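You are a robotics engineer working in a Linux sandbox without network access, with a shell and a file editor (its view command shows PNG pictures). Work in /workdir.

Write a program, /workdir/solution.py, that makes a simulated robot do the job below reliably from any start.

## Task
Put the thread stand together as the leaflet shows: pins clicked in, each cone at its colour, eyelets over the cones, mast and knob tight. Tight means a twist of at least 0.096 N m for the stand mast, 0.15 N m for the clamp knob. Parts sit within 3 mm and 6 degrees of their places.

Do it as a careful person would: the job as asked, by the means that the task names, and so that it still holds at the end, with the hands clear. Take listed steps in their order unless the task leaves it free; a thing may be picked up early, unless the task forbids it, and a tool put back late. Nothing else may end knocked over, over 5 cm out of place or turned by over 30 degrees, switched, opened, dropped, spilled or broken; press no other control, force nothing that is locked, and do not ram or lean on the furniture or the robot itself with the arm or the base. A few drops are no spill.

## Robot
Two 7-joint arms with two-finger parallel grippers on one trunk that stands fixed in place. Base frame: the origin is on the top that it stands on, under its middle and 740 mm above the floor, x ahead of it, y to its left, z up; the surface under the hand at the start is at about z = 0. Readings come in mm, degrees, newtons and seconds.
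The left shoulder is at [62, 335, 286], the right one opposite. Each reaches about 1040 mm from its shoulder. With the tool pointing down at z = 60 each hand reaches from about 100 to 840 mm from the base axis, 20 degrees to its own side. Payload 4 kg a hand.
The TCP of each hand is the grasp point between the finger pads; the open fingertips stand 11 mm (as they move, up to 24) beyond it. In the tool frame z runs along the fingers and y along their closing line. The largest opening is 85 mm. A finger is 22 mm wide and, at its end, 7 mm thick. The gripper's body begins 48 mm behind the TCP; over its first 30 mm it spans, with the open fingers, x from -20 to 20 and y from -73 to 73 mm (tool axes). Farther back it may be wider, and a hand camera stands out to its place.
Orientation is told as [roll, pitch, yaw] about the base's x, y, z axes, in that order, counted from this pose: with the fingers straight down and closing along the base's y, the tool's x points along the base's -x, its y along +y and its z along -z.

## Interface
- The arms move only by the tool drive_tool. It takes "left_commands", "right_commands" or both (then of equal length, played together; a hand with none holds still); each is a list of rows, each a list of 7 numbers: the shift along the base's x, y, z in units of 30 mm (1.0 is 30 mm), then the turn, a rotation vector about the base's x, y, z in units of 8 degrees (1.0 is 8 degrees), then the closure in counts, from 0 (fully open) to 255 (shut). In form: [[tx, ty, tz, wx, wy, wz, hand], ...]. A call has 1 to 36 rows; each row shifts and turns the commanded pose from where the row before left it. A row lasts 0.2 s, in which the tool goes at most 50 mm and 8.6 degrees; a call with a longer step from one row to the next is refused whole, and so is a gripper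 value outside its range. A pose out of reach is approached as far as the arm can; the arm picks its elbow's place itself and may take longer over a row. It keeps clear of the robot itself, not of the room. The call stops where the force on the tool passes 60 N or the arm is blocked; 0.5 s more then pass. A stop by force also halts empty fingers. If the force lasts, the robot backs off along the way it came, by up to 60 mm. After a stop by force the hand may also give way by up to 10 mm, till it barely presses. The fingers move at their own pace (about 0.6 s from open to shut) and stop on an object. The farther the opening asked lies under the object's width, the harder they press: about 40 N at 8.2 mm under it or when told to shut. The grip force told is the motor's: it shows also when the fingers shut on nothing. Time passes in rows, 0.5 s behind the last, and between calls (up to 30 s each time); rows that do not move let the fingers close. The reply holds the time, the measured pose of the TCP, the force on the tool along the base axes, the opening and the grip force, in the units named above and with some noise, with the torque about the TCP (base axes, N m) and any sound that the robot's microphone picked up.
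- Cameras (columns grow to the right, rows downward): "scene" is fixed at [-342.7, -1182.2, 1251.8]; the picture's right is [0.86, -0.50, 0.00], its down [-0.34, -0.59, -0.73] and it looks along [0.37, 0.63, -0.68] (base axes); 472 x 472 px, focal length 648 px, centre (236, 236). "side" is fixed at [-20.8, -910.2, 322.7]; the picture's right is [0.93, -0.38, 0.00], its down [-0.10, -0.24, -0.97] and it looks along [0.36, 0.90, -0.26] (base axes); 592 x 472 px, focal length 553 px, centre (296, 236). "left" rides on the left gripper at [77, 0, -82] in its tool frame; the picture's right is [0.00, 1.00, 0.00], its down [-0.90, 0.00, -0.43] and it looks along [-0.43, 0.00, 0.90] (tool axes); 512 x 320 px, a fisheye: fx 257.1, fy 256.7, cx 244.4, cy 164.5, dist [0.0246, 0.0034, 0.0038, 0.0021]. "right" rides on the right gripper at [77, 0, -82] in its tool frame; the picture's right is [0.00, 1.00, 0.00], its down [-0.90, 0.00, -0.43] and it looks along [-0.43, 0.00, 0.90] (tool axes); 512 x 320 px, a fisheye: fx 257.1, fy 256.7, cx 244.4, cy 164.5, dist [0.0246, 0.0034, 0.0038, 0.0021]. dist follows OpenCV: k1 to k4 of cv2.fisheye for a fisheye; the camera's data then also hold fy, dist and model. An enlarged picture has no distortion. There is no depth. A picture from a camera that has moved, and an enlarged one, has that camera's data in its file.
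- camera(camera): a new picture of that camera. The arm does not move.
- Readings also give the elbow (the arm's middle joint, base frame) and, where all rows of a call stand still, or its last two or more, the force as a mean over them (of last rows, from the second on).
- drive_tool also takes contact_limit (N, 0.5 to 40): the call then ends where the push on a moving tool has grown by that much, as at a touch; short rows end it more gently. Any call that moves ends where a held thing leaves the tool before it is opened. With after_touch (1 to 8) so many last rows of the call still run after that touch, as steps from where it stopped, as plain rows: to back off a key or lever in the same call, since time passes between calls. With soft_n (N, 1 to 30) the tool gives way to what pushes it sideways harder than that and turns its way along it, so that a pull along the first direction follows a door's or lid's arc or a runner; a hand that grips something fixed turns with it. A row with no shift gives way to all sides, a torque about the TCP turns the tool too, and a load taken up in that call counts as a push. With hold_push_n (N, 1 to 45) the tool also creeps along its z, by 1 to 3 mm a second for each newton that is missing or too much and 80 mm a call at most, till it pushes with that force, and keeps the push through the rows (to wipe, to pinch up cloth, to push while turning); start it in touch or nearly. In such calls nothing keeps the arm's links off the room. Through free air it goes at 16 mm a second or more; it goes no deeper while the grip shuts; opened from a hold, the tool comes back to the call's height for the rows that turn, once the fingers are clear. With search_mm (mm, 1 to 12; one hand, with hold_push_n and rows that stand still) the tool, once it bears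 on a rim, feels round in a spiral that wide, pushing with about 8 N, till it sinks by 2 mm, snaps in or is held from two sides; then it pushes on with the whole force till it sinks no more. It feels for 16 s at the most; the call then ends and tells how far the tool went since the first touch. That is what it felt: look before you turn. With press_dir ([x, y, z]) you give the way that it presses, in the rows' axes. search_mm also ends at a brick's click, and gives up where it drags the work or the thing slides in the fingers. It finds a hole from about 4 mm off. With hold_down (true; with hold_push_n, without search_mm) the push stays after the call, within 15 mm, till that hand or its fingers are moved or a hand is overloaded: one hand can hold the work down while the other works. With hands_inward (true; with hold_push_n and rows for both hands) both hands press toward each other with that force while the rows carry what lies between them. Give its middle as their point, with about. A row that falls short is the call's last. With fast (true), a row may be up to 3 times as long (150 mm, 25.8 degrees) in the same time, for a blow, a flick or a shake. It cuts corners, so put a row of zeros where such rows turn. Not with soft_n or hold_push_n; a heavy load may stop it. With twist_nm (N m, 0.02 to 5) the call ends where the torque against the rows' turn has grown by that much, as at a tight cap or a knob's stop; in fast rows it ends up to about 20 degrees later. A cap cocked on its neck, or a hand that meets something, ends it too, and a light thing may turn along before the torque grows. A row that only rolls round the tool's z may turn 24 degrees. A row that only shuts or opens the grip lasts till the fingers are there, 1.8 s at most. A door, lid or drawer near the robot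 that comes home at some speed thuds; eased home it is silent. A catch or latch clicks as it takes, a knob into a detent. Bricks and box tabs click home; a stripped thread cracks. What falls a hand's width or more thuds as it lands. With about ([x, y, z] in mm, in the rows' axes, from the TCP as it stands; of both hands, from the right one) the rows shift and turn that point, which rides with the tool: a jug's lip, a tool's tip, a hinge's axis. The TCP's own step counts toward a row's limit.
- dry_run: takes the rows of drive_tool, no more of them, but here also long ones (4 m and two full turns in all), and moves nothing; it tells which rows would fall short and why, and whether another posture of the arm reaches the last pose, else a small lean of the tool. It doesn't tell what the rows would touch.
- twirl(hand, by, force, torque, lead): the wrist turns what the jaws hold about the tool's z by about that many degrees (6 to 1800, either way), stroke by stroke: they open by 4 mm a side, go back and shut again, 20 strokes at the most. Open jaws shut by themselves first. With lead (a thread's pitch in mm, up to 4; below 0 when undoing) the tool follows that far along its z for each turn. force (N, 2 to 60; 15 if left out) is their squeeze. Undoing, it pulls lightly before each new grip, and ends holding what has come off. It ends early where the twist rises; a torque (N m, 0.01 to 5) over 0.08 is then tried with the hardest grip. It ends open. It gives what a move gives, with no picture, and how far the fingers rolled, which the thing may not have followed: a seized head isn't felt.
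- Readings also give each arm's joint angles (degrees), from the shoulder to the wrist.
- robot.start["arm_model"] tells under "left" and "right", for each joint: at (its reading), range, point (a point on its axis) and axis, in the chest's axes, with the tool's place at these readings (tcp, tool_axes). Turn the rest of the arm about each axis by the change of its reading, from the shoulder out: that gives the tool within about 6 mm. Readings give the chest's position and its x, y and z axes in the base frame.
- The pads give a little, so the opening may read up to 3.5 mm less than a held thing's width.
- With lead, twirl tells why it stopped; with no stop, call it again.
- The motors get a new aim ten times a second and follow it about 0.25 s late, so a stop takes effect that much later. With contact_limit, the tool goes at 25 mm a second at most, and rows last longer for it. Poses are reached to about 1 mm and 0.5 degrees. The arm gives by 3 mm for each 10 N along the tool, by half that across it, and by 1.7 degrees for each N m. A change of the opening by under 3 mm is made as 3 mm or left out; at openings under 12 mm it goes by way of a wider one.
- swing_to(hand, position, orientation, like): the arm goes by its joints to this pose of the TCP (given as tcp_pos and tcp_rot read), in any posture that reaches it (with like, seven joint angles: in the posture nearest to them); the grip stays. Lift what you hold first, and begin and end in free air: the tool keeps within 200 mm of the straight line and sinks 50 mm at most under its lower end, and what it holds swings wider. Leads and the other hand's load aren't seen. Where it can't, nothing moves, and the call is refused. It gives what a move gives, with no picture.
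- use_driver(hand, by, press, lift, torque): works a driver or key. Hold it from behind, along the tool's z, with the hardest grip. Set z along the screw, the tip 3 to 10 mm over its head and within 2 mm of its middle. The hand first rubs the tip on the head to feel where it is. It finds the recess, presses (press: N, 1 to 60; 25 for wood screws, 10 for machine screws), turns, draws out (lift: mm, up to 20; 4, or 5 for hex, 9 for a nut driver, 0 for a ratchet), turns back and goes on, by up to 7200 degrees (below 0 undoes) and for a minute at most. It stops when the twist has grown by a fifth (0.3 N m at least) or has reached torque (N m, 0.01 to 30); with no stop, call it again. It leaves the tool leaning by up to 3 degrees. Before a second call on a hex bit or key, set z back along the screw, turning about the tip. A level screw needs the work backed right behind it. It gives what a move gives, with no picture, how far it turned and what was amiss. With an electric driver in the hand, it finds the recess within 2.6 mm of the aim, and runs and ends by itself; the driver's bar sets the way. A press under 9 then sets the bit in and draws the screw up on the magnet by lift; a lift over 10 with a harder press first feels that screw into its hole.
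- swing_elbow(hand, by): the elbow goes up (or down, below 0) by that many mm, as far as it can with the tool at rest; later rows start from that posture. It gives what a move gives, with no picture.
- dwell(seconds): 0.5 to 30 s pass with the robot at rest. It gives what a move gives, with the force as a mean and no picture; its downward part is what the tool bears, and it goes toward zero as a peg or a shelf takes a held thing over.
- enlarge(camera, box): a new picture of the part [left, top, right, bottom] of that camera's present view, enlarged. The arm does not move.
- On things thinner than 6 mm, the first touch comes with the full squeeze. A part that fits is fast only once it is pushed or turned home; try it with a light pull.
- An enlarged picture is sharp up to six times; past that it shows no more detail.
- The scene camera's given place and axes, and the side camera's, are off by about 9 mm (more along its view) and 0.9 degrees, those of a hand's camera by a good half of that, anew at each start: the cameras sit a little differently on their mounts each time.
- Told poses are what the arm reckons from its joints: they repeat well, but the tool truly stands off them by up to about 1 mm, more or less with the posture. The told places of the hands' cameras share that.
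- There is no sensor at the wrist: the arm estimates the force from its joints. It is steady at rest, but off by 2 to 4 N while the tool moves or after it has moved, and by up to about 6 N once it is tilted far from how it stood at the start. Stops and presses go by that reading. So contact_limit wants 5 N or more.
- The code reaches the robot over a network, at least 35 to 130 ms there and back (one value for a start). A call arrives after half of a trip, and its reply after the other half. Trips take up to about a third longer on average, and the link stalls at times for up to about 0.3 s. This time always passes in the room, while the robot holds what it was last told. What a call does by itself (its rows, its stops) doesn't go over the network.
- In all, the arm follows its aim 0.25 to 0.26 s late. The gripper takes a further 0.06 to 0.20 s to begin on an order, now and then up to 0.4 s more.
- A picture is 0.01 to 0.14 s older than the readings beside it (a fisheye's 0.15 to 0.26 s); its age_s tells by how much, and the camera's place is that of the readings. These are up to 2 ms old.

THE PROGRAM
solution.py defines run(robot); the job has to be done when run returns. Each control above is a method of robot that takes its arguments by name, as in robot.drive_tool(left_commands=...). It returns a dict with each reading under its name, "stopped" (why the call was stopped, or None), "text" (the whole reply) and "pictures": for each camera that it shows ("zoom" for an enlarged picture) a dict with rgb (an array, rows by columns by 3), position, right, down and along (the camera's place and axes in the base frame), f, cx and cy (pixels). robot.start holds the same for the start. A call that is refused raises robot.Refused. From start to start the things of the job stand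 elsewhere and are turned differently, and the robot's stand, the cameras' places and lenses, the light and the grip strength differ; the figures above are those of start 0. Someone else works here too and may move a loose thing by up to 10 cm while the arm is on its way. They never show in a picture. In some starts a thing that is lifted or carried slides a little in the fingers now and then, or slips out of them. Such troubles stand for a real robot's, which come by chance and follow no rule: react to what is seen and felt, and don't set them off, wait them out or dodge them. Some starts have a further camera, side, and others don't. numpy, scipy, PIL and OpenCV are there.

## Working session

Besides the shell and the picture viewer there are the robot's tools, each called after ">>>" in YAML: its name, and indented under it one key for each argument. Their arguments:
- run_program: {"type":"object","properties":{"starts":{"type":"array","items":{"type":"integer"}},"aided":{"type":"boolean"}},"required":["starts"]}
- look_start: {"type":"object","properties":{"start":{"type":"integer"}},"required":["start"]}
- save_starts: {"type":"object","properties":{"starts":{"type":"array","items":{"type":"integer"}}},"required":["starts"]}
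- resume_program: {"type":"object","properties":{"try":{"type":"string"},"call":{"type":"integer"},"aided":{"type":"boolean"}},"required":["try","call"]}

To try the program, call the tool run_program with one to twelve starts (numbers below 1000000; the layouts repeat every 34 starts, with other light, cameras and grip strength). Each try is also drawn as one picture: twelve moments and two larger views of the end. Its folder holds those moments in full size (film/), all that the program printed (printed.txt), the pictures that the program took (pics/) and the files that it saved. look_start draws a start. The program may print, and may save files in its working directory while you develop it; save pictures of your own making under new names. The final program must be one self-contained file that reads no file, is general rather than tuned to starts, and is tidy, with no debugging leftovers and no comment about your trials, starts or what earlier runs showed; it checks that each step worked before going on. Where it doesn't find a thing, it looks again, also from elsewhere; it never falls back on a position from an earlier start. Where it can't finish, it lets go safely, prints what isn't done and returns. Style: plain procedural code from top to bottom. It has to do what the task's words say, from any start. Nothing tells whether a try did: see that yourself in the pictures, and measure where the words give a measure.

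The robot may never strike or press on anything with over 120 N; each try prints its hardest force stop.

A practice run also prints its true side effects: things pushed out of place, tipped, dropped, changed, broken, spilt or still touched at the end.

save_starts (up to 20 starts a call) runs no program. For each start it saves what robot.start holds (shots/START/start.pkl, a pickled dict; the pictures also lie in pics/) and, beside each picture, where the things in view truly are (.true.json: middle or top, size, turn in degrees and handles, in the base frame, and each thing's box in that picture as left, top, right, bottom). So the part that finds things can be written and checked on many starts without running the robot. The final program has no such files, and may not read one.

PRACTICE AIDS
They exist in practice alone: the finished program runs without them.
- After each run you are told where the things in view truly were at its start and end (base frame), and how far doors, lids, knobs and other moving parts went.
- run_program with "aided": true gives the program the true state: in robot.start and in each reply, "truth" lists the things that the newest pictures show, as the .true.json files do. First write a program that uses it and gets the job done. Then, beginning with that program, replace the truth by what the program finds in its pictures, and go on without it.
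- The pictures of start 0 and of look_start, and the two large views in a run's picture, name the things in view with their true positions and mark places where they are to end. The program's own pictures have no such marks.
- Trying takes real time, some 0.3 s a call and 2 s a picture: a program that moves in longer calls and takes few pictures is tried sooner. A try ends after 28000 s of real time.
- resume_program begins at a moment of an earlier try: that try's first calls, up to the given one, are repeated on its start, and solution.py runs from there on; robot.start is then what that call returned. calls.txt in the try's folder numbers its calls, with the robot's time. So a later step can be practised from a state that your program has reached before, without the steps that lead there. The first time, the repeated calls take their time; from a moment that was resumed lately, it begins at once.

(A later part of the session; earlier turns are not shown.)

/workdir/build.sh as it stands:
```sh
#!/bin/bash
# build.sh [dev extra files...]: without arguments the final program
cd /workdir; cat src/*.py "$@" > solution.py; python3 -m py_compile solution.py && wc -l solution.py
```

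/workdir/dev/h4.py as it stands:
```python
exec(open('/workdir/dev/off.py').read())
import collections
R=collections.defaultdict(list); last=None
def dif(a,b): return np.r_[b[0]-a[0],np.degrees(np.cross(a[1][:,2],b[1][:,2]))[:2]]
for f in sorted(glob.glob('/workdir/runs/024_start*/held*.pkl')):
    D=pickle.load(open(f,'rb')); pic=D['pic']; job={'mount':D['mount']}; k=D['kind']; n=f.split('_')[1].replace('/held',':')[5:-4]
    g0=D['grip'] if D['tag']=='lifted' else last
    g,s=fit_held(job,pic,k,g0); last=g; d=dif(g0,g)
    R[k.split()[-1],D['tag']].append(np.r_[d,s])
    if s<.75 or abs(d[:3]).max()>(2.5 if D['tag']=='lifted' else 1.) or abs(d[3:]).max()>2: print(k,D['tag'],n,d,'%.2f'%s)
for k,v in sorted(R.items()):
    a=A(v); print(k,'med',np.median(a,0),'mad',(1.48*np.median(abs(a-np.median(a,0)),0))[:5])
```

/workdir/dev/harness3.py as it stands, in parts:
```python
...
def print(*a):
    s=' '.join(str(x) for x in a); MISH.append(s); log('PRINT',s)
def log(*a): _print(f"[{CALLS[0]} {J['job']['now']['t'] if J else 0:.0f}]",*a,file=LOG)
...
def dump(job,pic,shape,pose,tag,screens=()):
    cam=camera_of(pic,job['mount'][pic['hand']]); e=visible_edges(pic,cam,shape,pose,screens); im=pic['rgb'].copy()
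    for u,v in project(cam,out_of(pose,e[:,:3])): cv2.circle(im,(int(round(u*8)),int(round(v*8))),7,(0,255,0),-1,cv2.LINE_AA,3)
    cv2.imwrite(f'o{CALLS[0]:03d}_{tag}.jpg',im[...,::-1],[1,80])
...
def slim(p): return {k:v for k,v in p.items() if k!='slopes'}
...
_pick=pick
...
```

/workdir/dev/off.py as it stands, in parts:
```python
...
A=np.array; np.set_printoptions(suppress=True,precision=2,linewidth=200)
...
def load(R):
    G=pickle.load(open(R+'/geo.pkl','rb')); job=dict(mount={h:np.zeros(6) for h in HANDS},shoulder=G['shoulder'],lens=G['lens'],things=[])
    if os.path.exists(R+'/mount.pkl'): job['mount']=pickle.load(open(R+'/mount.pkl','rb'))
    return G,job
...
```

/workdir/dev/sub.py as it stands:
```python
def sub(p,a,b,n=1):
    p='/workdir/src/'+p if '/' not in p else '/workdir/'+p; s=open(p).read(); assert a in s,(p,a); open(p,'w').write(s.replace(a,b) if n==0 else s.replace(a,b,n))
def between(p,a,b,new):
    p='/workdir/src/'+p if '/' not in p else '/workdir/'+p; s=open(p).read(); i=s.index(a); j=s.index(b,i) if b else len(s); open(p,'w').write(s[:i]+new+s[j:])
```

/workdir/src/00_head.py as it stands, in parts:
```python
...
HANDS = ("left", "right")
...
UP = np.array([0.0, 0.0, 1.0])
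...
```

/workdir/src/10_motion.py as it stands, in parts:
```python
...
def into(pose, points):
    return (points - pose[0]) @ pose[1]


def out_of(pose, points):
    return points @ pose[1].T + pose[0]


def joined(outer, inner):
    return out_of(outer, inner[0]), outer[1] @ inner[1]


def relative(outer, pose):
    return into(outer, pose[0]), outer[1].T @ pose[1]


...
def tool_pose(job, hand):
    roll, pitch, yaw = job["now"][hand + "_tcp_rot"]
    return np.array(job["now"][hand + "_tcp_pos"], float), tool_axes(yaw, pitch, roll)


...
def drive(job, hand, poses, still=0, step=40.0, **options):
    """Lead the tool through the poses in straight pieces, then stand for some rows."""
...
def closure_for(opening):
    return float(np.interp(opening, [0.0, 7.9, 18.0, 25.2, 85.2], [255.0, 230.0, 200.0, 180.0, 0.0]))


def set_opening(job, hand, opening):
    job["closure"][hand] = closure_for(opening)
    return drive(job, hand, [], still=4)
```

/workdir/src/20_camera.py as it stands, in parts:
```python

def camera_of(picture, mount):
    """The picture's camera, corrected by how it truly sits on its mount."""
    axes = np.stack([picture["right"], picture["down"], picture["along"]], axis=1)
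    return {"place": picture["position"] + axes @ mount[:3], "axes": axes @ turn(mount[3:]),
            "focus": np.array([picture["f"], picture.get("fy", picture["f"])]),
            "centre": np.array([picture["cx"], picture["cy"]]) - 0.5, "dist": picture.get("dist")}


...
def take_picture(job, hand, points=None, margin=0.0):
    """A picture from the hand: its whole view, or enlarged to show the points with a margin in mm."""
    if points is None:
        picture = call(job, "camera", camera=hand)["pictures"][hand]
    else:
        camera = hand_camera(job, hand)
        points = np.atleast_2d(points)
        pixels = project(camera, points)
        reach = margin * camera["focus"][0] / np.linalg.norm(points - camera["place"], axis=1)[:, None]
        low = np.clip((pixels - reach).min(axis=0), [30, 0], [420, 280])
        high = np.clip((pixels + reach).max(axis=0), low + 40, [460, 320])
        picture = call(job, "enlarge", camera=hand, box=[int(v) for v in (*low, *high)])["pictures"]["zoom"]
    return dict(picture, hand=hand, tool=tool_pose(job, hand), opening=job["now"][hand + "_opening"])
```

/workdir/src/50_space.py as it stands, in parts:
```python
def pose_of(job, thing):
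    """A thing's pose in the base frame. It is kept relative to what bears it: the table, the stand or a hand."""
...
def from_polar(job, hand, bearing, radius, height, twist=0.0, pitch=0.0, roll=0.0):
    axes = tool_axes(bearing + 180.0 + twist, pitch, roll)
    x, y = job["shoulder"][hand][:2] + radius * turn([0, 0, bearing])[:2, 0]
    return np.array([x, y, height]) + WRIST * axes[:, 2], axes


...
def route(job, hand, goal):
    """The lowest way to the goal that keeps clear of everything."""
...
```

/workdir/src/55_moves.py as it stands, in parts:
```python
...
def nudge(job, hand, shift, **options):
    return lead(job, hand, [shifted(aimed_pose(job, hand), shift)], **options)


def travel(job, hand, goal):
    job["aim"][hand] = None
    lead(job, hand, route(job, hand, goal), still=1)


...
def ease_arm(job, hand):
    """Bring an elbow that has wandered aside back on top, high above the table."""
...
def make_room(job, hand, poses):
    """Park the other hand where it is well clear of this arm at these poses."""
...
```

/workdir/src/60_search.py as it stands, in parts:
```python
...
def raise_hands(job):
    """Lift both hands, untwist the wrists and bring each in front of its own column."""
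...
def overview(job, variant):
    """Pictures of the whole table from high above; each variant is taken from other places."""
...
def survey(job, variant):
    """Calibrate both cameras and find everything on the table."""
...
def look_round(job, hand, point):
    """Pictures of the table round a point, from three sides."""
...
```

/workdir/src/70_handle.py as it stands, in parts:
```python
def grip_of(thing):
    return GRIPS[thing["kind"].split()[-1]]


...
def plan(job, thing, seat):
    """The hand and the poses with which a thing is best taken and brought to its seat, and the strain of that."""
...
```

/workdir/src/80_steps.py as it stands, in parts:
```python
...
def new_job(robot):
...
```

```bash
cd /workdir && cat > dev/h5.py <<'E'
exec(open('/workdir/dev/off.py').read())
for st in (3,7):
  for f in sorted(glob.glob(f'/workdir/runs/024_start{st}/held*.pkl'))[16:32]:
    D=pickle.load(open(f,'rb')); p=D['pic']; ax=np.stack([p['right'],p['down'],p['along']],1)
    print(st,f[-7:-4],D['tag'],into(p['tool'],A(p['position'])),(p['tool'][1].T@ax)[:,2]*57.3,p.get('age_s'))
print(p.keys())
E
python3 dev/h5.py
```

```text
3 313 lifted [ 77.34  -0.05 -81.47] [-24.56  -0.01  51.77] 0.183
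3 319 over [ 77.08  -0.02 -81.47] [-24.56   0.02  51.77] 0.187
3 339 lifted [ 77.43   0.13 -81.64] [-24.63   0.02  51.74] 0.18
3 345 over [ 77.19   0.35 -81.7 ] [-24.59  -0.03  51.75] 0.172
3 387 lifted [ 77.6    1.22 -81.16] [-24.63  -0.06  51.74] 0.246
3 393 over [ 77.83  -0.57 -81.51] [-24.6   -0.1   51.75] 0.229
3 416 lifted [ 76.83  -0.09 -81.93] [-24.58  -0.05  51.76] 0.193
3 422 over [ 77.16  -0.09 -81.47] [-24.59  -0.02  51.76] 0.193
3 467 lifted [ 77.19   1.5  -81.3 ] [-24.59  -0.05  51.76] 0.228
3 470 over [ 78.08   0.07 -81.43] [-24.61  -0.13  51.75] 0.229
3 491 lifted [ 77.97   0.6  -81.24] [-24.65  -0.14  51.72] 0.237
3 494 over [ 78.14  -0.18 -81.54] [-24.66  -0.09  51.72] 0.239
3 518 lifted [ 77.35   1.33 -81.48] [-24.62  -0.05  51.74] 0.253
3 521 over [ 78.12  -0.35 -81.41] [-24.68  -0.11  51.71] 0.243
3 543 lifted [ 77.92   0.76 -81.37] [-24.61  -0.08  51.74] 0.253
3 546 over [ 77.85  -0.34 -81.36] [-24.68  -0.13  51.71] 0.24
7 381 lifted [ 76.94   0.71 -81.53] [-24.62  -0.05  51.74] 0.212
7 387 over [ 77.3    0.35 -81.97] [-24.54  -0.08  51.78] 0.205
7 406 lifted [ 77.31   0.17 -81.7 ] [-24.65  -0.06  51.72] 0.213
7 412 over [ 77.08   0.22 -81.7 ] [-24.63  -0.02  51.74] 0.213
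7 434 lifted [ 76.86   1.4  -81.33] [-24.68  -0.01  51.71] 0.245
7 440 over [ 78.03   0.25 -81.57] [-24.65  -0.01  51.73] 0.247
7 479 lifted [ 77.58   0.23 -81.75] [-24.62  -0.03  51.74] 0.209
7 485 over [ 77.13  -0.05 -81.49] [-24.63  -0.08  51.74] 0.191
7 510 lifted [ 77.04   0.76 -81.6 ] [-24.67  -0.07  51.71] 0.243
7 513 over [ 77.95   1.01 -81.3 ] [-24.69   0.    51.71] 0.236
7 534 lifted [ 77.66   1.39 -80.94] [-24.71  -0.06  51.7 ] 0.247
7 537 over [ 78.32   0.68 -81.49] [-24.66  -0.03  51.72] 0.229
7 558 lifted [ 76.51   1.41 -80.96] [-24.66  -0.03  51.73] 0.244
7 561 over [ 78.02   0.54 -81.1 ] [-24.69  -0.02  51.71] 0.227
7 582 lifted [ 76.81   1.3  -81.47] [-24.64  -0.07  51.73] 0.239
7 585 over [ 78.31  -0.01 -81.41] [-24.66  -0.03  51.72] 0.236
dict_keys(['position', 'right', 'down', 'along', 'f', 'cx', 'cy', 'age_s', 'rgb', 'hand', 'tool', 'opening'])
```

```bash
cd /workdir
python3 - <<'E'
import sys; sys.path.insert(0,'dev')
from sub import *
between('20_camera.py','def camera_of','    return {"place"','''def told_place(picture):
    return np.array(picture["position"], float), np.stack([picture["right"], picture["down"], picture["along"]], axis=1)


def camera_of(picture, mount):
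    """The picture's camera, corrected by how it truly sits on its mount."""
    axes = told_place(picture)[1]
''')
sub('20_camera.py','''    return dict(picture, hand=hand, tool=tool_pose(job, hand), opening=job["now"][hand + "_opening"])''',
'''    lens = job["lens"].get(hand)
    tool = joined(told_place(picture), relative(told_place(lens), lens["tool"])) if lens else tool_pose(job, hand)
    return dict(picture, hand=hand, tool=tool, opening=job["now"][hand + "_opening"])''')
E
cat > dev/x2.py <<'E'


def dev_run(robot):
    job=new_job(robot); raise_hands(job); survey(job,0); rng=np.random.default_rng(int(abs(robot.start['left_tcp_pos'][0])*10)); drops=[]
    first=True
    for kind,seat in [('pin',[-120,0,5.]),('pad',[-40,0,20.]),('insert',[40,0,29.]),('red cone',[-120,0,29.]),('knob',[0,56,230.]),('pin',[120,0,5.]),('insert',[120,0,29.]),('yellow cone',[40,0,29.]),('pad',[120,0,20.]),('bar',[0,56,220.]),('mast',[0,56,20.])]:
        try:
            seat=A(seat); plans=[(*plan(job,t,seat),t) for t in job['things'] if t['kind']==kind and t['on']]
            cost,hand,picking,placing,thing=min(plans,key=lambda e:e[0])
            if hand is None: continue
            ease_arm(job,hand); make_room(job,hand,picking+placing); _pick(job,hand,thing,picking)
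            if len(drops)<4:
                P=[tool_pose(job,hand)[0]]
                for k in range(6): drive(job,hand,[],still=1); P.append(tool_pose(job,hand)[0])
                log('CREEP',hand,' '.join(str(p-P[-1]) for p in P[:-1]))
            job['aim'][hand]=None; poses=route(job,hand,placing[-1]); n=max(1,int(len(poses)*rng.uniform(.1,1.)))
            drive(job,hand,poses[:n])
            if len(drops)<4:
                P=[tool_pose(job,hand)[0]]
                for k in range(6): drive(job,hand,[],still=1); P.append(tool_pose(job,hand)[0])
                log('CREEP2',hand,' '.join(str(p-P[-1]) for p in P[:-1]))
            job['closure'][hand]=closure_for(grip_of(thing)['open']); drive(job,hand,poses[n:n+3] or poses[-1:],still=3)
            thing.update(pose=pose_of(job,thing),on=None); drops.append((kind,thing['pose'][0])); log('DROP',kind,thing['pose'][0])
            nudge(job,hand,60*UP)
        except Mishap as m: log('mishap',kind,m); job['aim']={h:None for h in HANDS}
    for h in HANDS: set_opening(job,h,85.)
    P=[]; truth={}
    for v in (0,1):
        try:
            for p in overview(job,v): P.append(dict(slim(p),tag=f'over{v}'))
        except Mishap as m: log('mishap',m)
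    b=out_of(job['base']['pose'],A([0,14,0.]))
    for i,pt in enumerate([b]+[d[1] for d in drops if d[0] in('pin','mast','knob')]):
        try:
            hand=min(HANDS,key=lambda h:np.linalg.norm(job['shoulder'][h]-pt))
            for p in look_round(job,hand,pt): P.append(dict(slim(p),tag=f'round{i}'))
        except Mishap as m: log('mishap',m)
    for h in HANDS: travel(job,h,from_polar(job,h,0.,290.,780.))
    r=robot.camera(camera='scene')
    pickle.dump(dict(P=P,drops=drops,truth=r.get('truth'),job={k:v for k,v in job.items() if k not in('robot',)}),open('drop.pkl','wb'))
    log('=====','end'); pickle.dump({k:v for k,v in job.items() if k!='robot'},open(f'job{CALLS[0]:03d}.pkl','wb'))
E
./build.sh dev/harness3.py dev/x2.py
```

```text
1443 solution.py
```

>>> run_program:
  starts: [14,17,18,19,20]
  aided: true

```text
start 14: the program ran to its end; ended at 573 s after 342 calls; force stops 0; side effects: none; picture: runs/025_start14/film.png
truly, at the start (base frame, mm): stand base middle [234.0, -19.0, 17.0], turned 41.0 degrees; felt pad middle [204.0, -382.0, 5.0], turned -75.0 degrees; cone insert middle [128.0, 188.0, 22.0], turned -6.0 degrees; thread cone middle [480.0, 468.0, 54.0], turned 163.0 degrees; felt pad middle [437.0, -413.0, 5.0], turned -89.0 degrees; cone insert middle [203.0, 319.0, 22.0], turned -159.0 degrees; thread cone middle [364.0, 241.0, 54.0], turned 22.0 degrees; felt pad middle [242.0, -282.0, 5.0], turned 161.0 degrees; cone insert middle [252.0, 190.0, 22.0], turned -32.0 degrees; thread cone middle [259.0, 421.0, 54.0], turned -109.0 degrees; felt pad middle [407.0, -278.0, 5.0], turned -91.0 degrees; cone insert middle [246.0, 253.0, 22.0], turned 146.0 degrees; thread cone middle [347.0, 339.0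, 54.0], turned -105.0 degrees; guide bar middle [485.0, -40.0, 5.0], turned -89.0 degrees; spool pin middle [495.0, -210.0, 56.0], turned 0.0 degrees; spool pin middle [495.0, -255.0, 56.0], turned 0.0 degrees
truly, at the end (base frame, mm): stand base middle [234.0, -19.0, 17.0], turned 41.0 degrees; felt pad middle [204.0, -382.0, 5.0], turned -75.0 degrees; cone insert middle [173.0, 185.0, 22.0], turned 9.0 degrees; thread cone middle [754.0, 405.0, 24.0], turned 11.0 degrees; felt pad middle [437.0, -413.0, 5.0], turned -90.0 degrees; cone insert middle [203.0, 319.0, 22.0], turned -159.0 degrees; thread cone middle [364.0, 241.0, 54.0], turned 22.0 degrees; felt pad middle [236.0, -209.0, 5.0], turned 168.0 degrees; cone insert middle [281.0, 45.0, 42.0], turned -43.0 degrees; thread cone middle [523.0, 268.0, 24.0], turned 142.0 degrees; felt pad middle [387.0, -204.0, 5.0], turned -89.0 degrees; cone insert middle [246.0, 253.0, 22.0], turned 146.0 degrees; thread cone middle [347.0, 339.0, 54.0], turned -105.0 degrees; guide bar middle [225.0, -33.0, 29.0], turned 46.0 degrees; spool pin middle [169.0, -117.0, 24.0], turned 94.0 degrees; spool pin middle [318.0, 73.0, 24.0], turned -123.0 degrees
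 real 399

start 17: the program ran to its end; ended at 537 s after 326 calls; force stops 0; side effects: none; picture: runs/025_start17/film.png
truly, at the start (base frame, mm): stand base middle [319.0, 59.0, 17.0], turned -92.0 degrees; felt pad middle [172.0, 10.0, 5.0], turned 95.0 degrees; cone insert middle [478.0, 275.0, 22.0], turned -111.0 degrees; thread cone middle [287.0, 613.0, 54.0], turned 138.0 degrees; felt pad middle [395.0, -372.0, 5.0], turned -145.0 degrees; cone insert middle [398.0, 496.0, 22.0], turned -140.0 degrees; thread cone middle [353.0, 314.0, 54.0], turned 73.0 degrees; felt pad middle [612.0, -218.0, 5.0], turned -25.0 degrees; cone insert middle [212.0, 477.0, 22.0], turned 45.0 degrees; thread cone middle [339.0, 412.0, 54.0], turned 7.0 degrees; felt pad middle [416.0, -168.0, 5.0], turned -43.0 degrees; cone insert middle [119.0, 239.0, 22.0], turned -1.0 degrees; thread cone middle [473.0, 421.0, 54.0], turned 22.0 degrees; guide bar middle [477.0, 89.0, 5.0], turned -97.0 degrees; spool pin middle [495.0, -110.0, 56.0], turned 0.0 degrees; spool pin middle [495.0, -155.0, 56.0], turned 0.0 degrees
truly, at the end (base frame, mm): stand base middle [319.0, 59.0, 17.0], turned -92.0 degrees; felt pad middle [207.0, 77.0, 5.0], turned 76.0 degrees; cone insert middle [349.0, 114.0, 35.0], turned -165.0 degrees; thread cone middle [393.0, 244.0, 24.0], turned 25.0 degrees; felt pad middle [395.0, -373.0, 5.0], turned -146.0 degrees; cone insert middle [498.0, 130.0, 15.0], turned -56.0 degrees; thread cone middle [348.0, 314.0, 54.0], turned 72.0 degrees; felt pad middle [612.0, -218.0, 5.0], turned -25.0 degrees; cone insert middle [212.0, 477.0, 22.0], turned 45.0 degrees; thread cone middle [340.0, 419.0, 24.0], turned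 144.0 degrees; felt pad middle [431.0, -382.0, 12.0], turned -115.0 degrees; cone insert middle [119.0, 239.0, 22.0], turned -1.0 degrees; thread cone middle [476.0, 421.0, 54.0], turned 21.0 degrees; guide bar middle [477.0, 89.0, 5.0], turned -97.0 degrees; spool pin middle [290.0, 175.0, 24.0], turned -121.0 degrees; spool pin middle [351.0, -68.0, 24.0], turned 84.0 degrees
 real 378

start 18: the program ran to its end; ended at 569 s after 353 calls; force stops 0; side effects: none; picture: runs/025_start18/film.png
truly, at the start (base frame, mm): stand base middle [274.0, -15.0, 17.0], turned 121.0 degrees; felt pad middle [308.0, -268.0, 5.0], turned 10.0 degrees; cone insert middle [344.0, 361.0, 22.0], turned 110.0 degrees; thread cone middle [558.0, 415.0, 54.0], turned 67.0 degrees; felt pad middle [581.0, -368.0, 5.0], turned -36.0 degrees; cone insert middle [391.0, 250.0, 22.0], turned -105.0 degrees; thread cone middle [468.0, 185.0, 54.0], turned 147.0 degrees; felt pad middle [404.0, -309.0, 5.0], turned 61.0 degrees; cone insert middle [255.0, 226.0, 22.0], turned -37.0 degrees; thread cone middle [345.0, 450.0, 54.0], turned -33.0 degrees; felt pad middle [366.0, -420.0, 5.0], turned 119.0 degrees; cone insert middle [589.0, 301.0, 22.0], turned -138.0 degrees; thread cone middle [470.0, 366.0, 54.0], turned -89.0 degrees; guide bar middle [483.0, -29.0, 5.0], turned -90.0 degrees; spool pin middle [495.0, -210.0, 56.0], turned 0.0 degrees; spool pin middle [495.0, -255.0, 56.0], turned 0.0 degrees
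truly, at the end (base frame, mm): stand base middle [274.0, -15.0, 17.0], turned 121.0 degrees; felt pad middle [349.0, -196.0, 11.0], turned -21.0 degrees; cone insert middle [344.0, 361.0, 22.0], turned 110.0 degrees; thread cone middle [534.0, 421.0, 24.0], turned 14.0 degrees; felt pad middle [581.0, -368.0, 5.0], turned -36.0 degrees; cone insert middle [371.0, 210.0, 15.0], turned 1.0 degrees; thread cone middle [468.0, 185.0, 54.0], turned 147.0 degrees; felt pad middle [404.0, -309.0, 5.0], turned 61.0 degrees; cone insert middle [217.0, 86.0, 35.0], turned -19.0 degrees; thread cone middle [411.0, 295.0, 24.0], turned -22.0 degrees; felt pad middle [383.0, -178.0, 5.0], turned 156.0 degrees; cone insert middle [265.0, 26.0, 42.0], turned 157.0 degrees; thread cone middle [484.0, 389.0, 54.0], turned -111.0 degrees; guide bar middle [406.0, -64.0, 21.0], turned -140.0 degrees; spool pin middle [419.0, -133.0, 4.0], turned 23.0 degrees; spool pin middle [464.0, -35.0, 4.0], turned -155.0 degrees
 real 407

start 19: the program ran to its end; ended at 583 s after 355 calls; force stops 0; side effects: none; picture: runs/025_start19/film.png
truly, at the start (base frame, mm): stand base middle [292.0, 83.0, 17.0], turned -89.0 degrees; felt pad middle [389.0, -409.0, 5.0], turned 151.0 degrees; cone insert middle [172.0, 58.0, 22.0], turned -122.0 degrees; thread cone middle [295.0, 467.0, 54.0], turned 79.0 degrees; felt pad middle [105.0, -196.0, 5.0], turned -129.0 degrees; cone insert middle [380.0, 479.0, 22.0], turned -23.0 degrees; thread cone middle [410.0, 279.0, 54.0], turned 6.0 degrees; felt pad middle [343.0, -161.0, 5.0], turned 22.0 degrees; cone insert middle [132.0, 247.0, 22.0], turned -28.0 degrees; thread cone middle [159.0, 493.0, 54.0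], turned 180.0 degrees; felt pad middle [532.0, -341.0, 5.0], turned 103.0 degrees; cone insert middle [433.0, 412.0, 22.0], turned 100.0 degrees; thread cone middle [324.0, 325.0, 54.0], turned -25.0 degrees; guide bar middle [414.0, 100.0, 5.0], turned -90.0 degrees; spool pin middle [445.0, -110.0, 56.0], turned 0.0 degrees; spool pin middle [445.0, -155.0, 56.0], turned 0.0 degrees
truly, at the end (base frame, mm): stand base middle [292.0, 83.0, 17.0], turned -89.0 degrees; felt pad middle [389.0, -409.0, 5.0], turned 151.0 degrees; cone insert middle [147.0, 52.0, 15.0], turned -85.0 degrees; thread cone middle [302.0, 250.0, 43.0], turned 13.0 degrees; felt pad middle [105.0, -196.0, 5.0], turned -129.0 degrees; cone insert middle [392.0, 546.0, 22.0], turned -58.0 degrees; thread cone middle [410.0, 279.0, 54.0], turned 6.0 degrees; felt pad middle [316.0, -113.0, 5.0], turned 16.0 degrees; cone insert middle [132.0, 247.0, 22.0], turned -28.0 degrees; thread cone middle [374.0, 445.0, 24.0], turned 157.0 degrees; felt pad middle [531.0, -248.0, 5.0], turned 110.0 degrees; cone insert middle [509.0, 506.0, 15.0], turned -165.0 degrees; thread cone middle [325.0, 330.0, 54.0], turned -25.0 degrees; guide bar middle [397.0, 91.0, 12.0], turned -101.0 degrees; spool pin middle [395.0, -53.0, 4.0], turned 151.0 degrees; spool pin middle [142.0, -179.0, 4.0], turned 60.0 degrees
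 real 415

start 20: the program ran to its end; ended at 527 s after 320 calls; force stops 0; side effects: none; picture: runs/025_start20/film.png
truly, at the start (base frame, mm): stand base middle [285.0, 30.0, 17.0], turned -90.0 degrees; felt pad middle [526.0, -304.0, 5.0], turned 41.0 degrees; cone insert middle [513.0, 443.0, 22.0], turned -11.0 degrees; thread cone middle [368.0, 459.0, 54.0], turned 88.0 degrees; felt pad middle [376.0, -262.0, 5.0], turned 81.0 degrees; cone insert middle [166.0, 345.0, 22.0], turned 66.0 degrees; thread cone middle [413.0, 249.0, 54.0], turned 170.0 degrees; felt pad middle [282.0, -318.0, 5.0], turned -153.0 degrees; cone insert middle [86.0, 47.0, 22.0], turned 21.0 degrees; thread cone middle [289.0, 378.0, 54.0], turned -5.0 degrees; felt pad middle [170.0, -178.0, 5.0], turned 133.0 degrees; cone insert middle [146.0, -47.0, 22.0], turned -28.0 degrees; thread cone middle [486.0, 337.0, 54.0], turned 108.0 degrees; guide bar middle [401.0, 38.0, 5.0], turned -89.0 degrees; spool pin middle [445.0, -160.0, 56.0], turned 0.0 degrees; spool pin middle [445.0, -205.0, 56.0], turned 0.0 degrees
truly, at the end (base frame, mm): stand base middle [285.0, 30.0, 17.0], turned -90.0 degrees; felt pad middle [526.0, -305.0, 5.0], turned 35.0 degrees; cone insert middle [278.0, 50.0, 35.0], turned 63.0 degrees; thread cone middle [235.0, 327.0, 24.0], turned 77.0 degrees; felt pad middle [376.0, -262.0, 5.0], turned 81.0 degrees; cone insert middle [166.0, 345.0, 22.0], turned 66.0 degrees; thread cone middle [420.0, 266.0, 54.0], turned 164.0 degrees; felt pad middle [282.0, -318.0, 5.0], turned -153.0 degrees; cone insert middle [86.0, 47.0, 22.0], turned 21.0 degrees; thread cone middle [426.0, 167.0, 24.0], turned 10.0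 degrees; felt pad middle [236.0, -149.0, 18.0], turned 162.0 degrees; cone insert middle [252.0, -85.0, 42.0], turned -23.0 degrees; thread cone middle [486.0, 337.0, 54.0], turned 108.0 degrees; guide bar middle [383.0, 35.0, 12.0], turned -89.0 degrees; spool pin middle [421.0, 233.0, 4.0], turned 70.0 degrees; spool pin middle [378.0, -114.0, 4.0], turned 38.0 degrees
 real 371
```

```bash
cd /workdir
grep -h CREEP runs/025_start1[478]/log.txt | sed -E 's/ +/ /g; s/\[ /[/g' | cut -c1-150 | head -16; grep -h -E "mishap|Trace" runs/025_*/log.txt | cut -c1-150
python3 - <<'E'
import pickle,cv2,numpy as np
ims=[]
for s in (14,17,18):
    D=pickle.load(open(f'/workdir/runs/025_start{s}/drop.pkl','rb'))
    ims+=[p['rgb'] for p in D['P'] if p['tag']=='round0'][:3]
    print(s,[(t['name'][-6:],t['tilt']) for t in D['truth'] if t['tilt']>2])
cv2.imwrite('/workdir/tmp/m.png',np.vstack([np.hstack(ims[k:k+3]) for k in (0,3,6)])[...,::-1])
E
```

```text
[79 146] CREEP right [0.3 -0.1 0.9] [0. 0. 0.] [0. 0. 0.] [0. 0. 0.] [0. 0. 0.] [0. 0. 0.]
[86 153] CREEP2 right [-0.9 0.1 -0.1] [-0.4 0.1 -0.1] [-0.4 0.1 -0.1] [0. 0. 0.] [0. 0. 0.] [0. 0. 0.]
[108 192] CREEP left [-0.1 0.1 0.4] [0. 0. -0.1] [0. 0. -0.1] [0. 0. 0.] [0. 0. -0.1] [0. 0. 0.]
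[115 198] CREEP2 left [-0.1 0.4 0.1] [0. 0.1 0.2] [0. 0. -0.1] [0. 0. 0.] [0. 0. 0.] [0. 0. 0.]
[136 234] CREEP right [0. 0.1 0.3] [0. 0. 0.] [0. 0. 0.] [0. 0. 0.] [0. 0. 0.] [0. 0. 0.]
[143 240] CREEP2 right [0. -0.1 -0.1] [0. -0.1 0.1] [0. 0. 0.] [0. 0. 0.] [0. 0. 0.] [0. 0. 0.]
[163 268] CREEP left [-0.2 -0.1 0.5] [0. 0. -0.1] [0. -0.1 -0.1] [0. -0.1 0. ] [0. 0. 0.] [0. -0.1 0. ]
[170 276] CREEP2 left [-0.1 -0.2 -0.3] [0. 0. 0.1] [0. 0. 0.] [0. 0. 0.] [0. 0. 0.] [0. 0. 0.]
[80 144] CREEP right [0. -0.1 0.3] [0. 0. 0.] [0. 0. 0.] [0. 0. 0.] [0.1 0. 0. ] [0.1 0. 0. ]
[87 152] CREEP2 right [0.3 0.3 -0.2] [0. 0.1 0.1] [0. 0. -0.1] [0. 0. -0.1] [0. 0. 0.] [0. 0. 0.]
[104 174] CREEP right [0. 0. 0.] [0.1 0. 0.1] [0. 0. 0.] [0. 0. 0.] [0. 0. 0.] [0. 0. 0.]
[111 180] CREEP2 right [0.7 0.5 0.2] [0. 0. 0.1] [0. 0. 0.1] [0. 0. 0.] [0. 0. 0.] [0. 0. 0.]
[134 215] CREEP left [-0.4 -0.2 -0.2] [0. 0.1 0. ] [0. 0. 0.] [0. 0.1 0. ] [0. 0.1 0. ] [0. 0. 0.]
[141 222] CREEP2 left [-0.4 -0.4 0.1] [-0.1 0. -0.1] [0. 0. 0.] [0. 0. 0.] [0. 0. 0.] [0. 0. 0.]
[163 254] CREEP left [0. 0. 0.5] [0. 0. 0.] [0. 0. 0.] [0. 0. 0.] [0. 0. 0.] [0. 0. 0.]
[170 262] CREEP2 left [-0.1 -0.1 0.4] [0.1 -0.1 0. ] [0. 0. 0.1] [0. 0. 0.] [0. 0. 0.] [0. 0. 0.]
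[236 394] mishap pad the pad is not where it was
[176 275] mishap knob the knob is not where it was
[239 392] mishap bar the fingers met something on their way to the bar
[97 173] mishap pad the pad slipped out of the right hand
14 [('d cone', 95), ('d cone', 95), ('de bar', 3), ('ol pin', 90), ('ol pin', 90)]
17 [('lt pad', 180), ('insert', 99), ('d cone', 95), ('insert', 99), ('d cone', 95), ('lt pad', 14), ('ol pin', 90), ('ol pin', 90)]
18 [('lt pad', 14), ('d cone', 95), ('insert', 99), ('insert', 99), ('d cone', 95), ('de bar', 7), ('ol pin', 90), ('ol pin', 90)]
```

View /workdir/tmp/m.png

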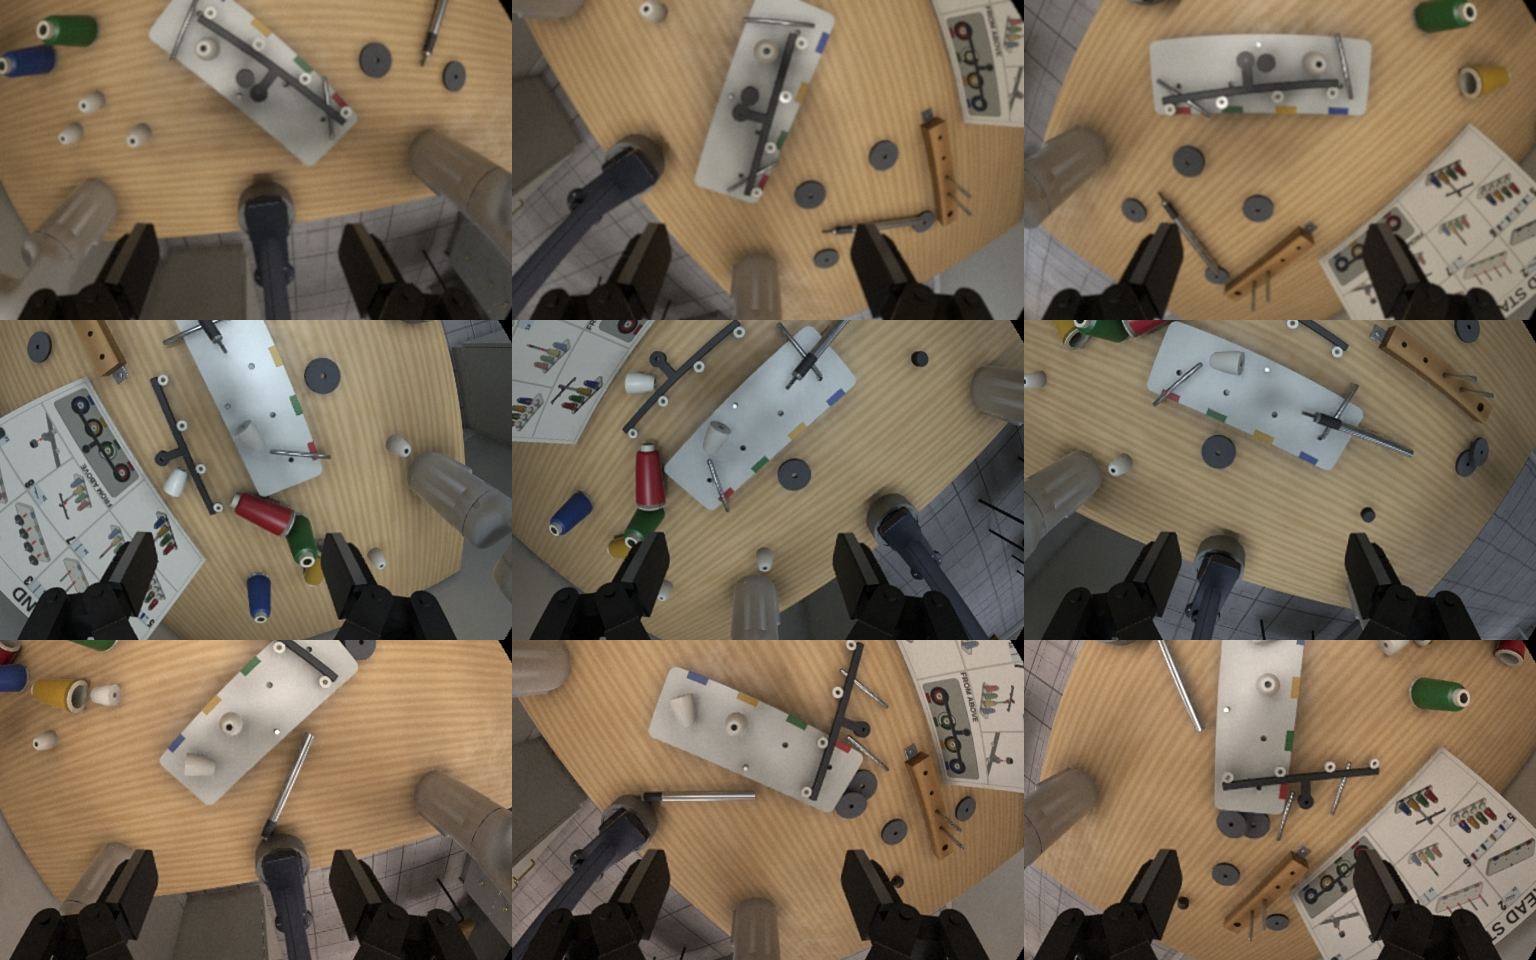

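```bash
cd /workdir && python3 - <<'E'
s=open('dev/h4.py').read()
s=s.replace("    g0=D['grip']","    L=pickle.load(open(os.path.dirname(f)+'/job008.pkl' if os.path.exists(os.path.dirname(f)+'/job008.pkl') else sorted(glob.glob(os.path.dirname(f)+'/job*.pkl'))[0],'rb'))['lens'][pic['hand']]; pic['tool']=joined(told_place(pic),relative(told_place(L),L['tool']))\n    g0=D['grip']")
s=s.replace("else 1.)","else .8)")
open('dev/h4.py','w').write(s)
E
python3 dev/h4.py; for s in 3 4 7 11 12; do grep -E "twirl" runs/024_start$s/log.txt | sed -E "s/.*twirl . \[ *[-0-9.]+ +[-0-9.]+ +([0-9.]+) *\].*rolled: ([0-9.]+).*strokes: ([0-9]+)'(.{0,30}).*/z\1 \2 \3 \4/" | tr '\n' '|' | sed "s/, 'stopped: the twist at the wr/T/g"; echo; done
```

```text
pad over 1:232 [-0.12 -0.01  3.63  0.06 -0.19] 0.87
pad lifted 1:265 [-2.8   0.5   1.34 -0.31 -0.57] 1.00
pin over 11:081 [ 0.1  -0.05 -0.16  0.06 -0.03] 0.70
pin over 11:111 [ 0.18 -0.12 -0.39  0.09 -0.14] 0.74
pin lifted 11:138 [-4.98 -0.35 13.35 -0.49 -0.99] 0.76
pin over 11:144 [ 3.89  0.41  3.55 -0.32  0.11] 0.66
pin over 11:178 [-0.05 -0.15  0.24  0.11  0.12] 0.74
pad over 11:236 [ 0.12 -0.06  2.22 -0.05  0.24] 0.90
red cone over 11:500 [-0.1   0.    5.14  0.02 -0.  ] 0.89
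bar lifted 11:657 [ 1.06 -0.45 -0.89 -0.28  3.81] 0.94
bar over 11:663 [ 0.57 -0.03 -2.34 -0.14  9.18] 0.86
yellow cone over 13:586 [ 0.35 -0.34  1.36  0.22  0.11] 0.89
mast lifted 13:634 [-0.21  0.23 21.5  -0.03  0.28] 0.93
mast over 13:640 [-2.56 -0.89  2.65  0.28 -0.42] 0.63
mast over 13:739 [-5.44  0.37 37.09 -0.1  -0.37] 0.62
mast over 13:845 [-1.81 -0.21 -0.39  0.09 -0.55] 0.59
pad lifted 3:254 [-2.59 -0.33  0.83  0.14 -0.33] 0.98
red cone lifted 3:467 [-3.16 -0.39 -0.45  0.16  0.17] 0.96
knob lifted 4:588 [ 1.5   0.72 -0.93 -1.88 -3.34] 0.91
pin over 6:079 [-0.02 -0.12  0.08  0.08  0.02] 0.74
knob lifted 7:670 [-0.94 -1.27 -0.57 -2.72 -0.68] 0.87
('bar', 'lifted') med [ 0.31  0.17 -0.39 -0.13  0.53  0.94] mad [1.23 1.34 0.55 0.15 0.52]
('bar', 'over') med [-0.   -0.02  0.04 -0.02 -0.07  0.94] mad [0.09 0.04 0.14 0.02 0.09]
('cone', 'lifted') med [-0.44  0.49 -0.26 -0.05 -0.17  0.93] mad [2.1  0.78 0.28 0.21 0.11]
('cone', 'over') med [ 0.34 -0.04 -0.01  0.02  0.15  0.9 ] mad [0.16 0.07 0.09 0.03 0.06]
('insert', 'lifted') med [ 0.22  0.14 -0.14 -0.06  0.01  0.98] mad [0.99 0.71 0.31 0.1  0.06]
('insert', 'over') med [-0.01 -0.01  0.03  0.01  0.03  0.95] mad [0.04 0.04 0.05 0.05 0.03]
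('knob', 'lifted') med [ 0.7   0.65 -0.57 -0.44 -1.11  0.91] mad [1.02 0.53 0.53 2.94 0.64]
('knob', 'over') med [ 0.25  0.03 -0.18 -0.    0.63  0.93] mad [0.16 0.06 0.12 0.46 1.33]
('mast', 'lifted') med [-0.21  0.51 -0.08  0.16 -0.05  0.94] mad [1.06 0.41 0.26 0.35 0.07]
('mast', 'over') med [ 0.09 -0.16 -0.2   0.06 -0.05  0.87] mad [0.17 0.19 0.14 0.08 0.09]
('pad', 'lifted') med [-0.32 -0.08  0.97 -0.03 -0.32  0.96] mad [1.13 0.61 0.71 0.22 0.21]
('pad', 'over') med [ 0.01 -0.01 -0.   -0.09  0.04  0.95] mad [0.05 0.02 0.07 0.13 0.11]
('pin', 'lifted') med [-0.4   0.16  0.38 -0.13 -0.03  0.9 ] mad [0.65 0.47 0.37 0.24 0.14]
('pin', 'over') med [ 0.06 -0.02 -0.06  0.04 -0.01  0.93] mad [0.11 0.15 0.2  0.09 0.08]
z204.3 900.0 6 ]|z202. 516.0 5 , 'stopped: the twist at the w|z261.1 900.0 6 ]|z257.9 750.0 5 ]|z256.1 502.0 6 , 'stopped: the twist at the w|
z204. 900.0 6 ]|z203.3 522.0 5 , 'stopped: the twist at the w|z261.3 890.0 6 ]|z259. 780.0 5 ]|z257.5 487.0 6 , 'stopped: the twist at the w|
z204.5 900.0 6 ]|z203.4 522.0 5 , 'stopped: the twist at the w|z260.5 900.0 6 ]|z258.5 770.0 5 ]|z258. 501.0 5 , 'stopped: the twist at the w|
z204.8 900.0 6 ]|z202.4 512.0 5 , 'stopped: the twist at the w|z260.9 880.0 6 ]|z259.3 900.0 6 ]|z259.3 374.0 6 , 'stopped: the twist at the w|
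z204.5 900.0 6 ]|z204.1 516.0 5 , 'stopped: the twist at the w|z261.7 880.0 6 ]|z260.3 770.0 5 ]|z259.4 502.0 5 , 'stopped: the twist at the w|
```

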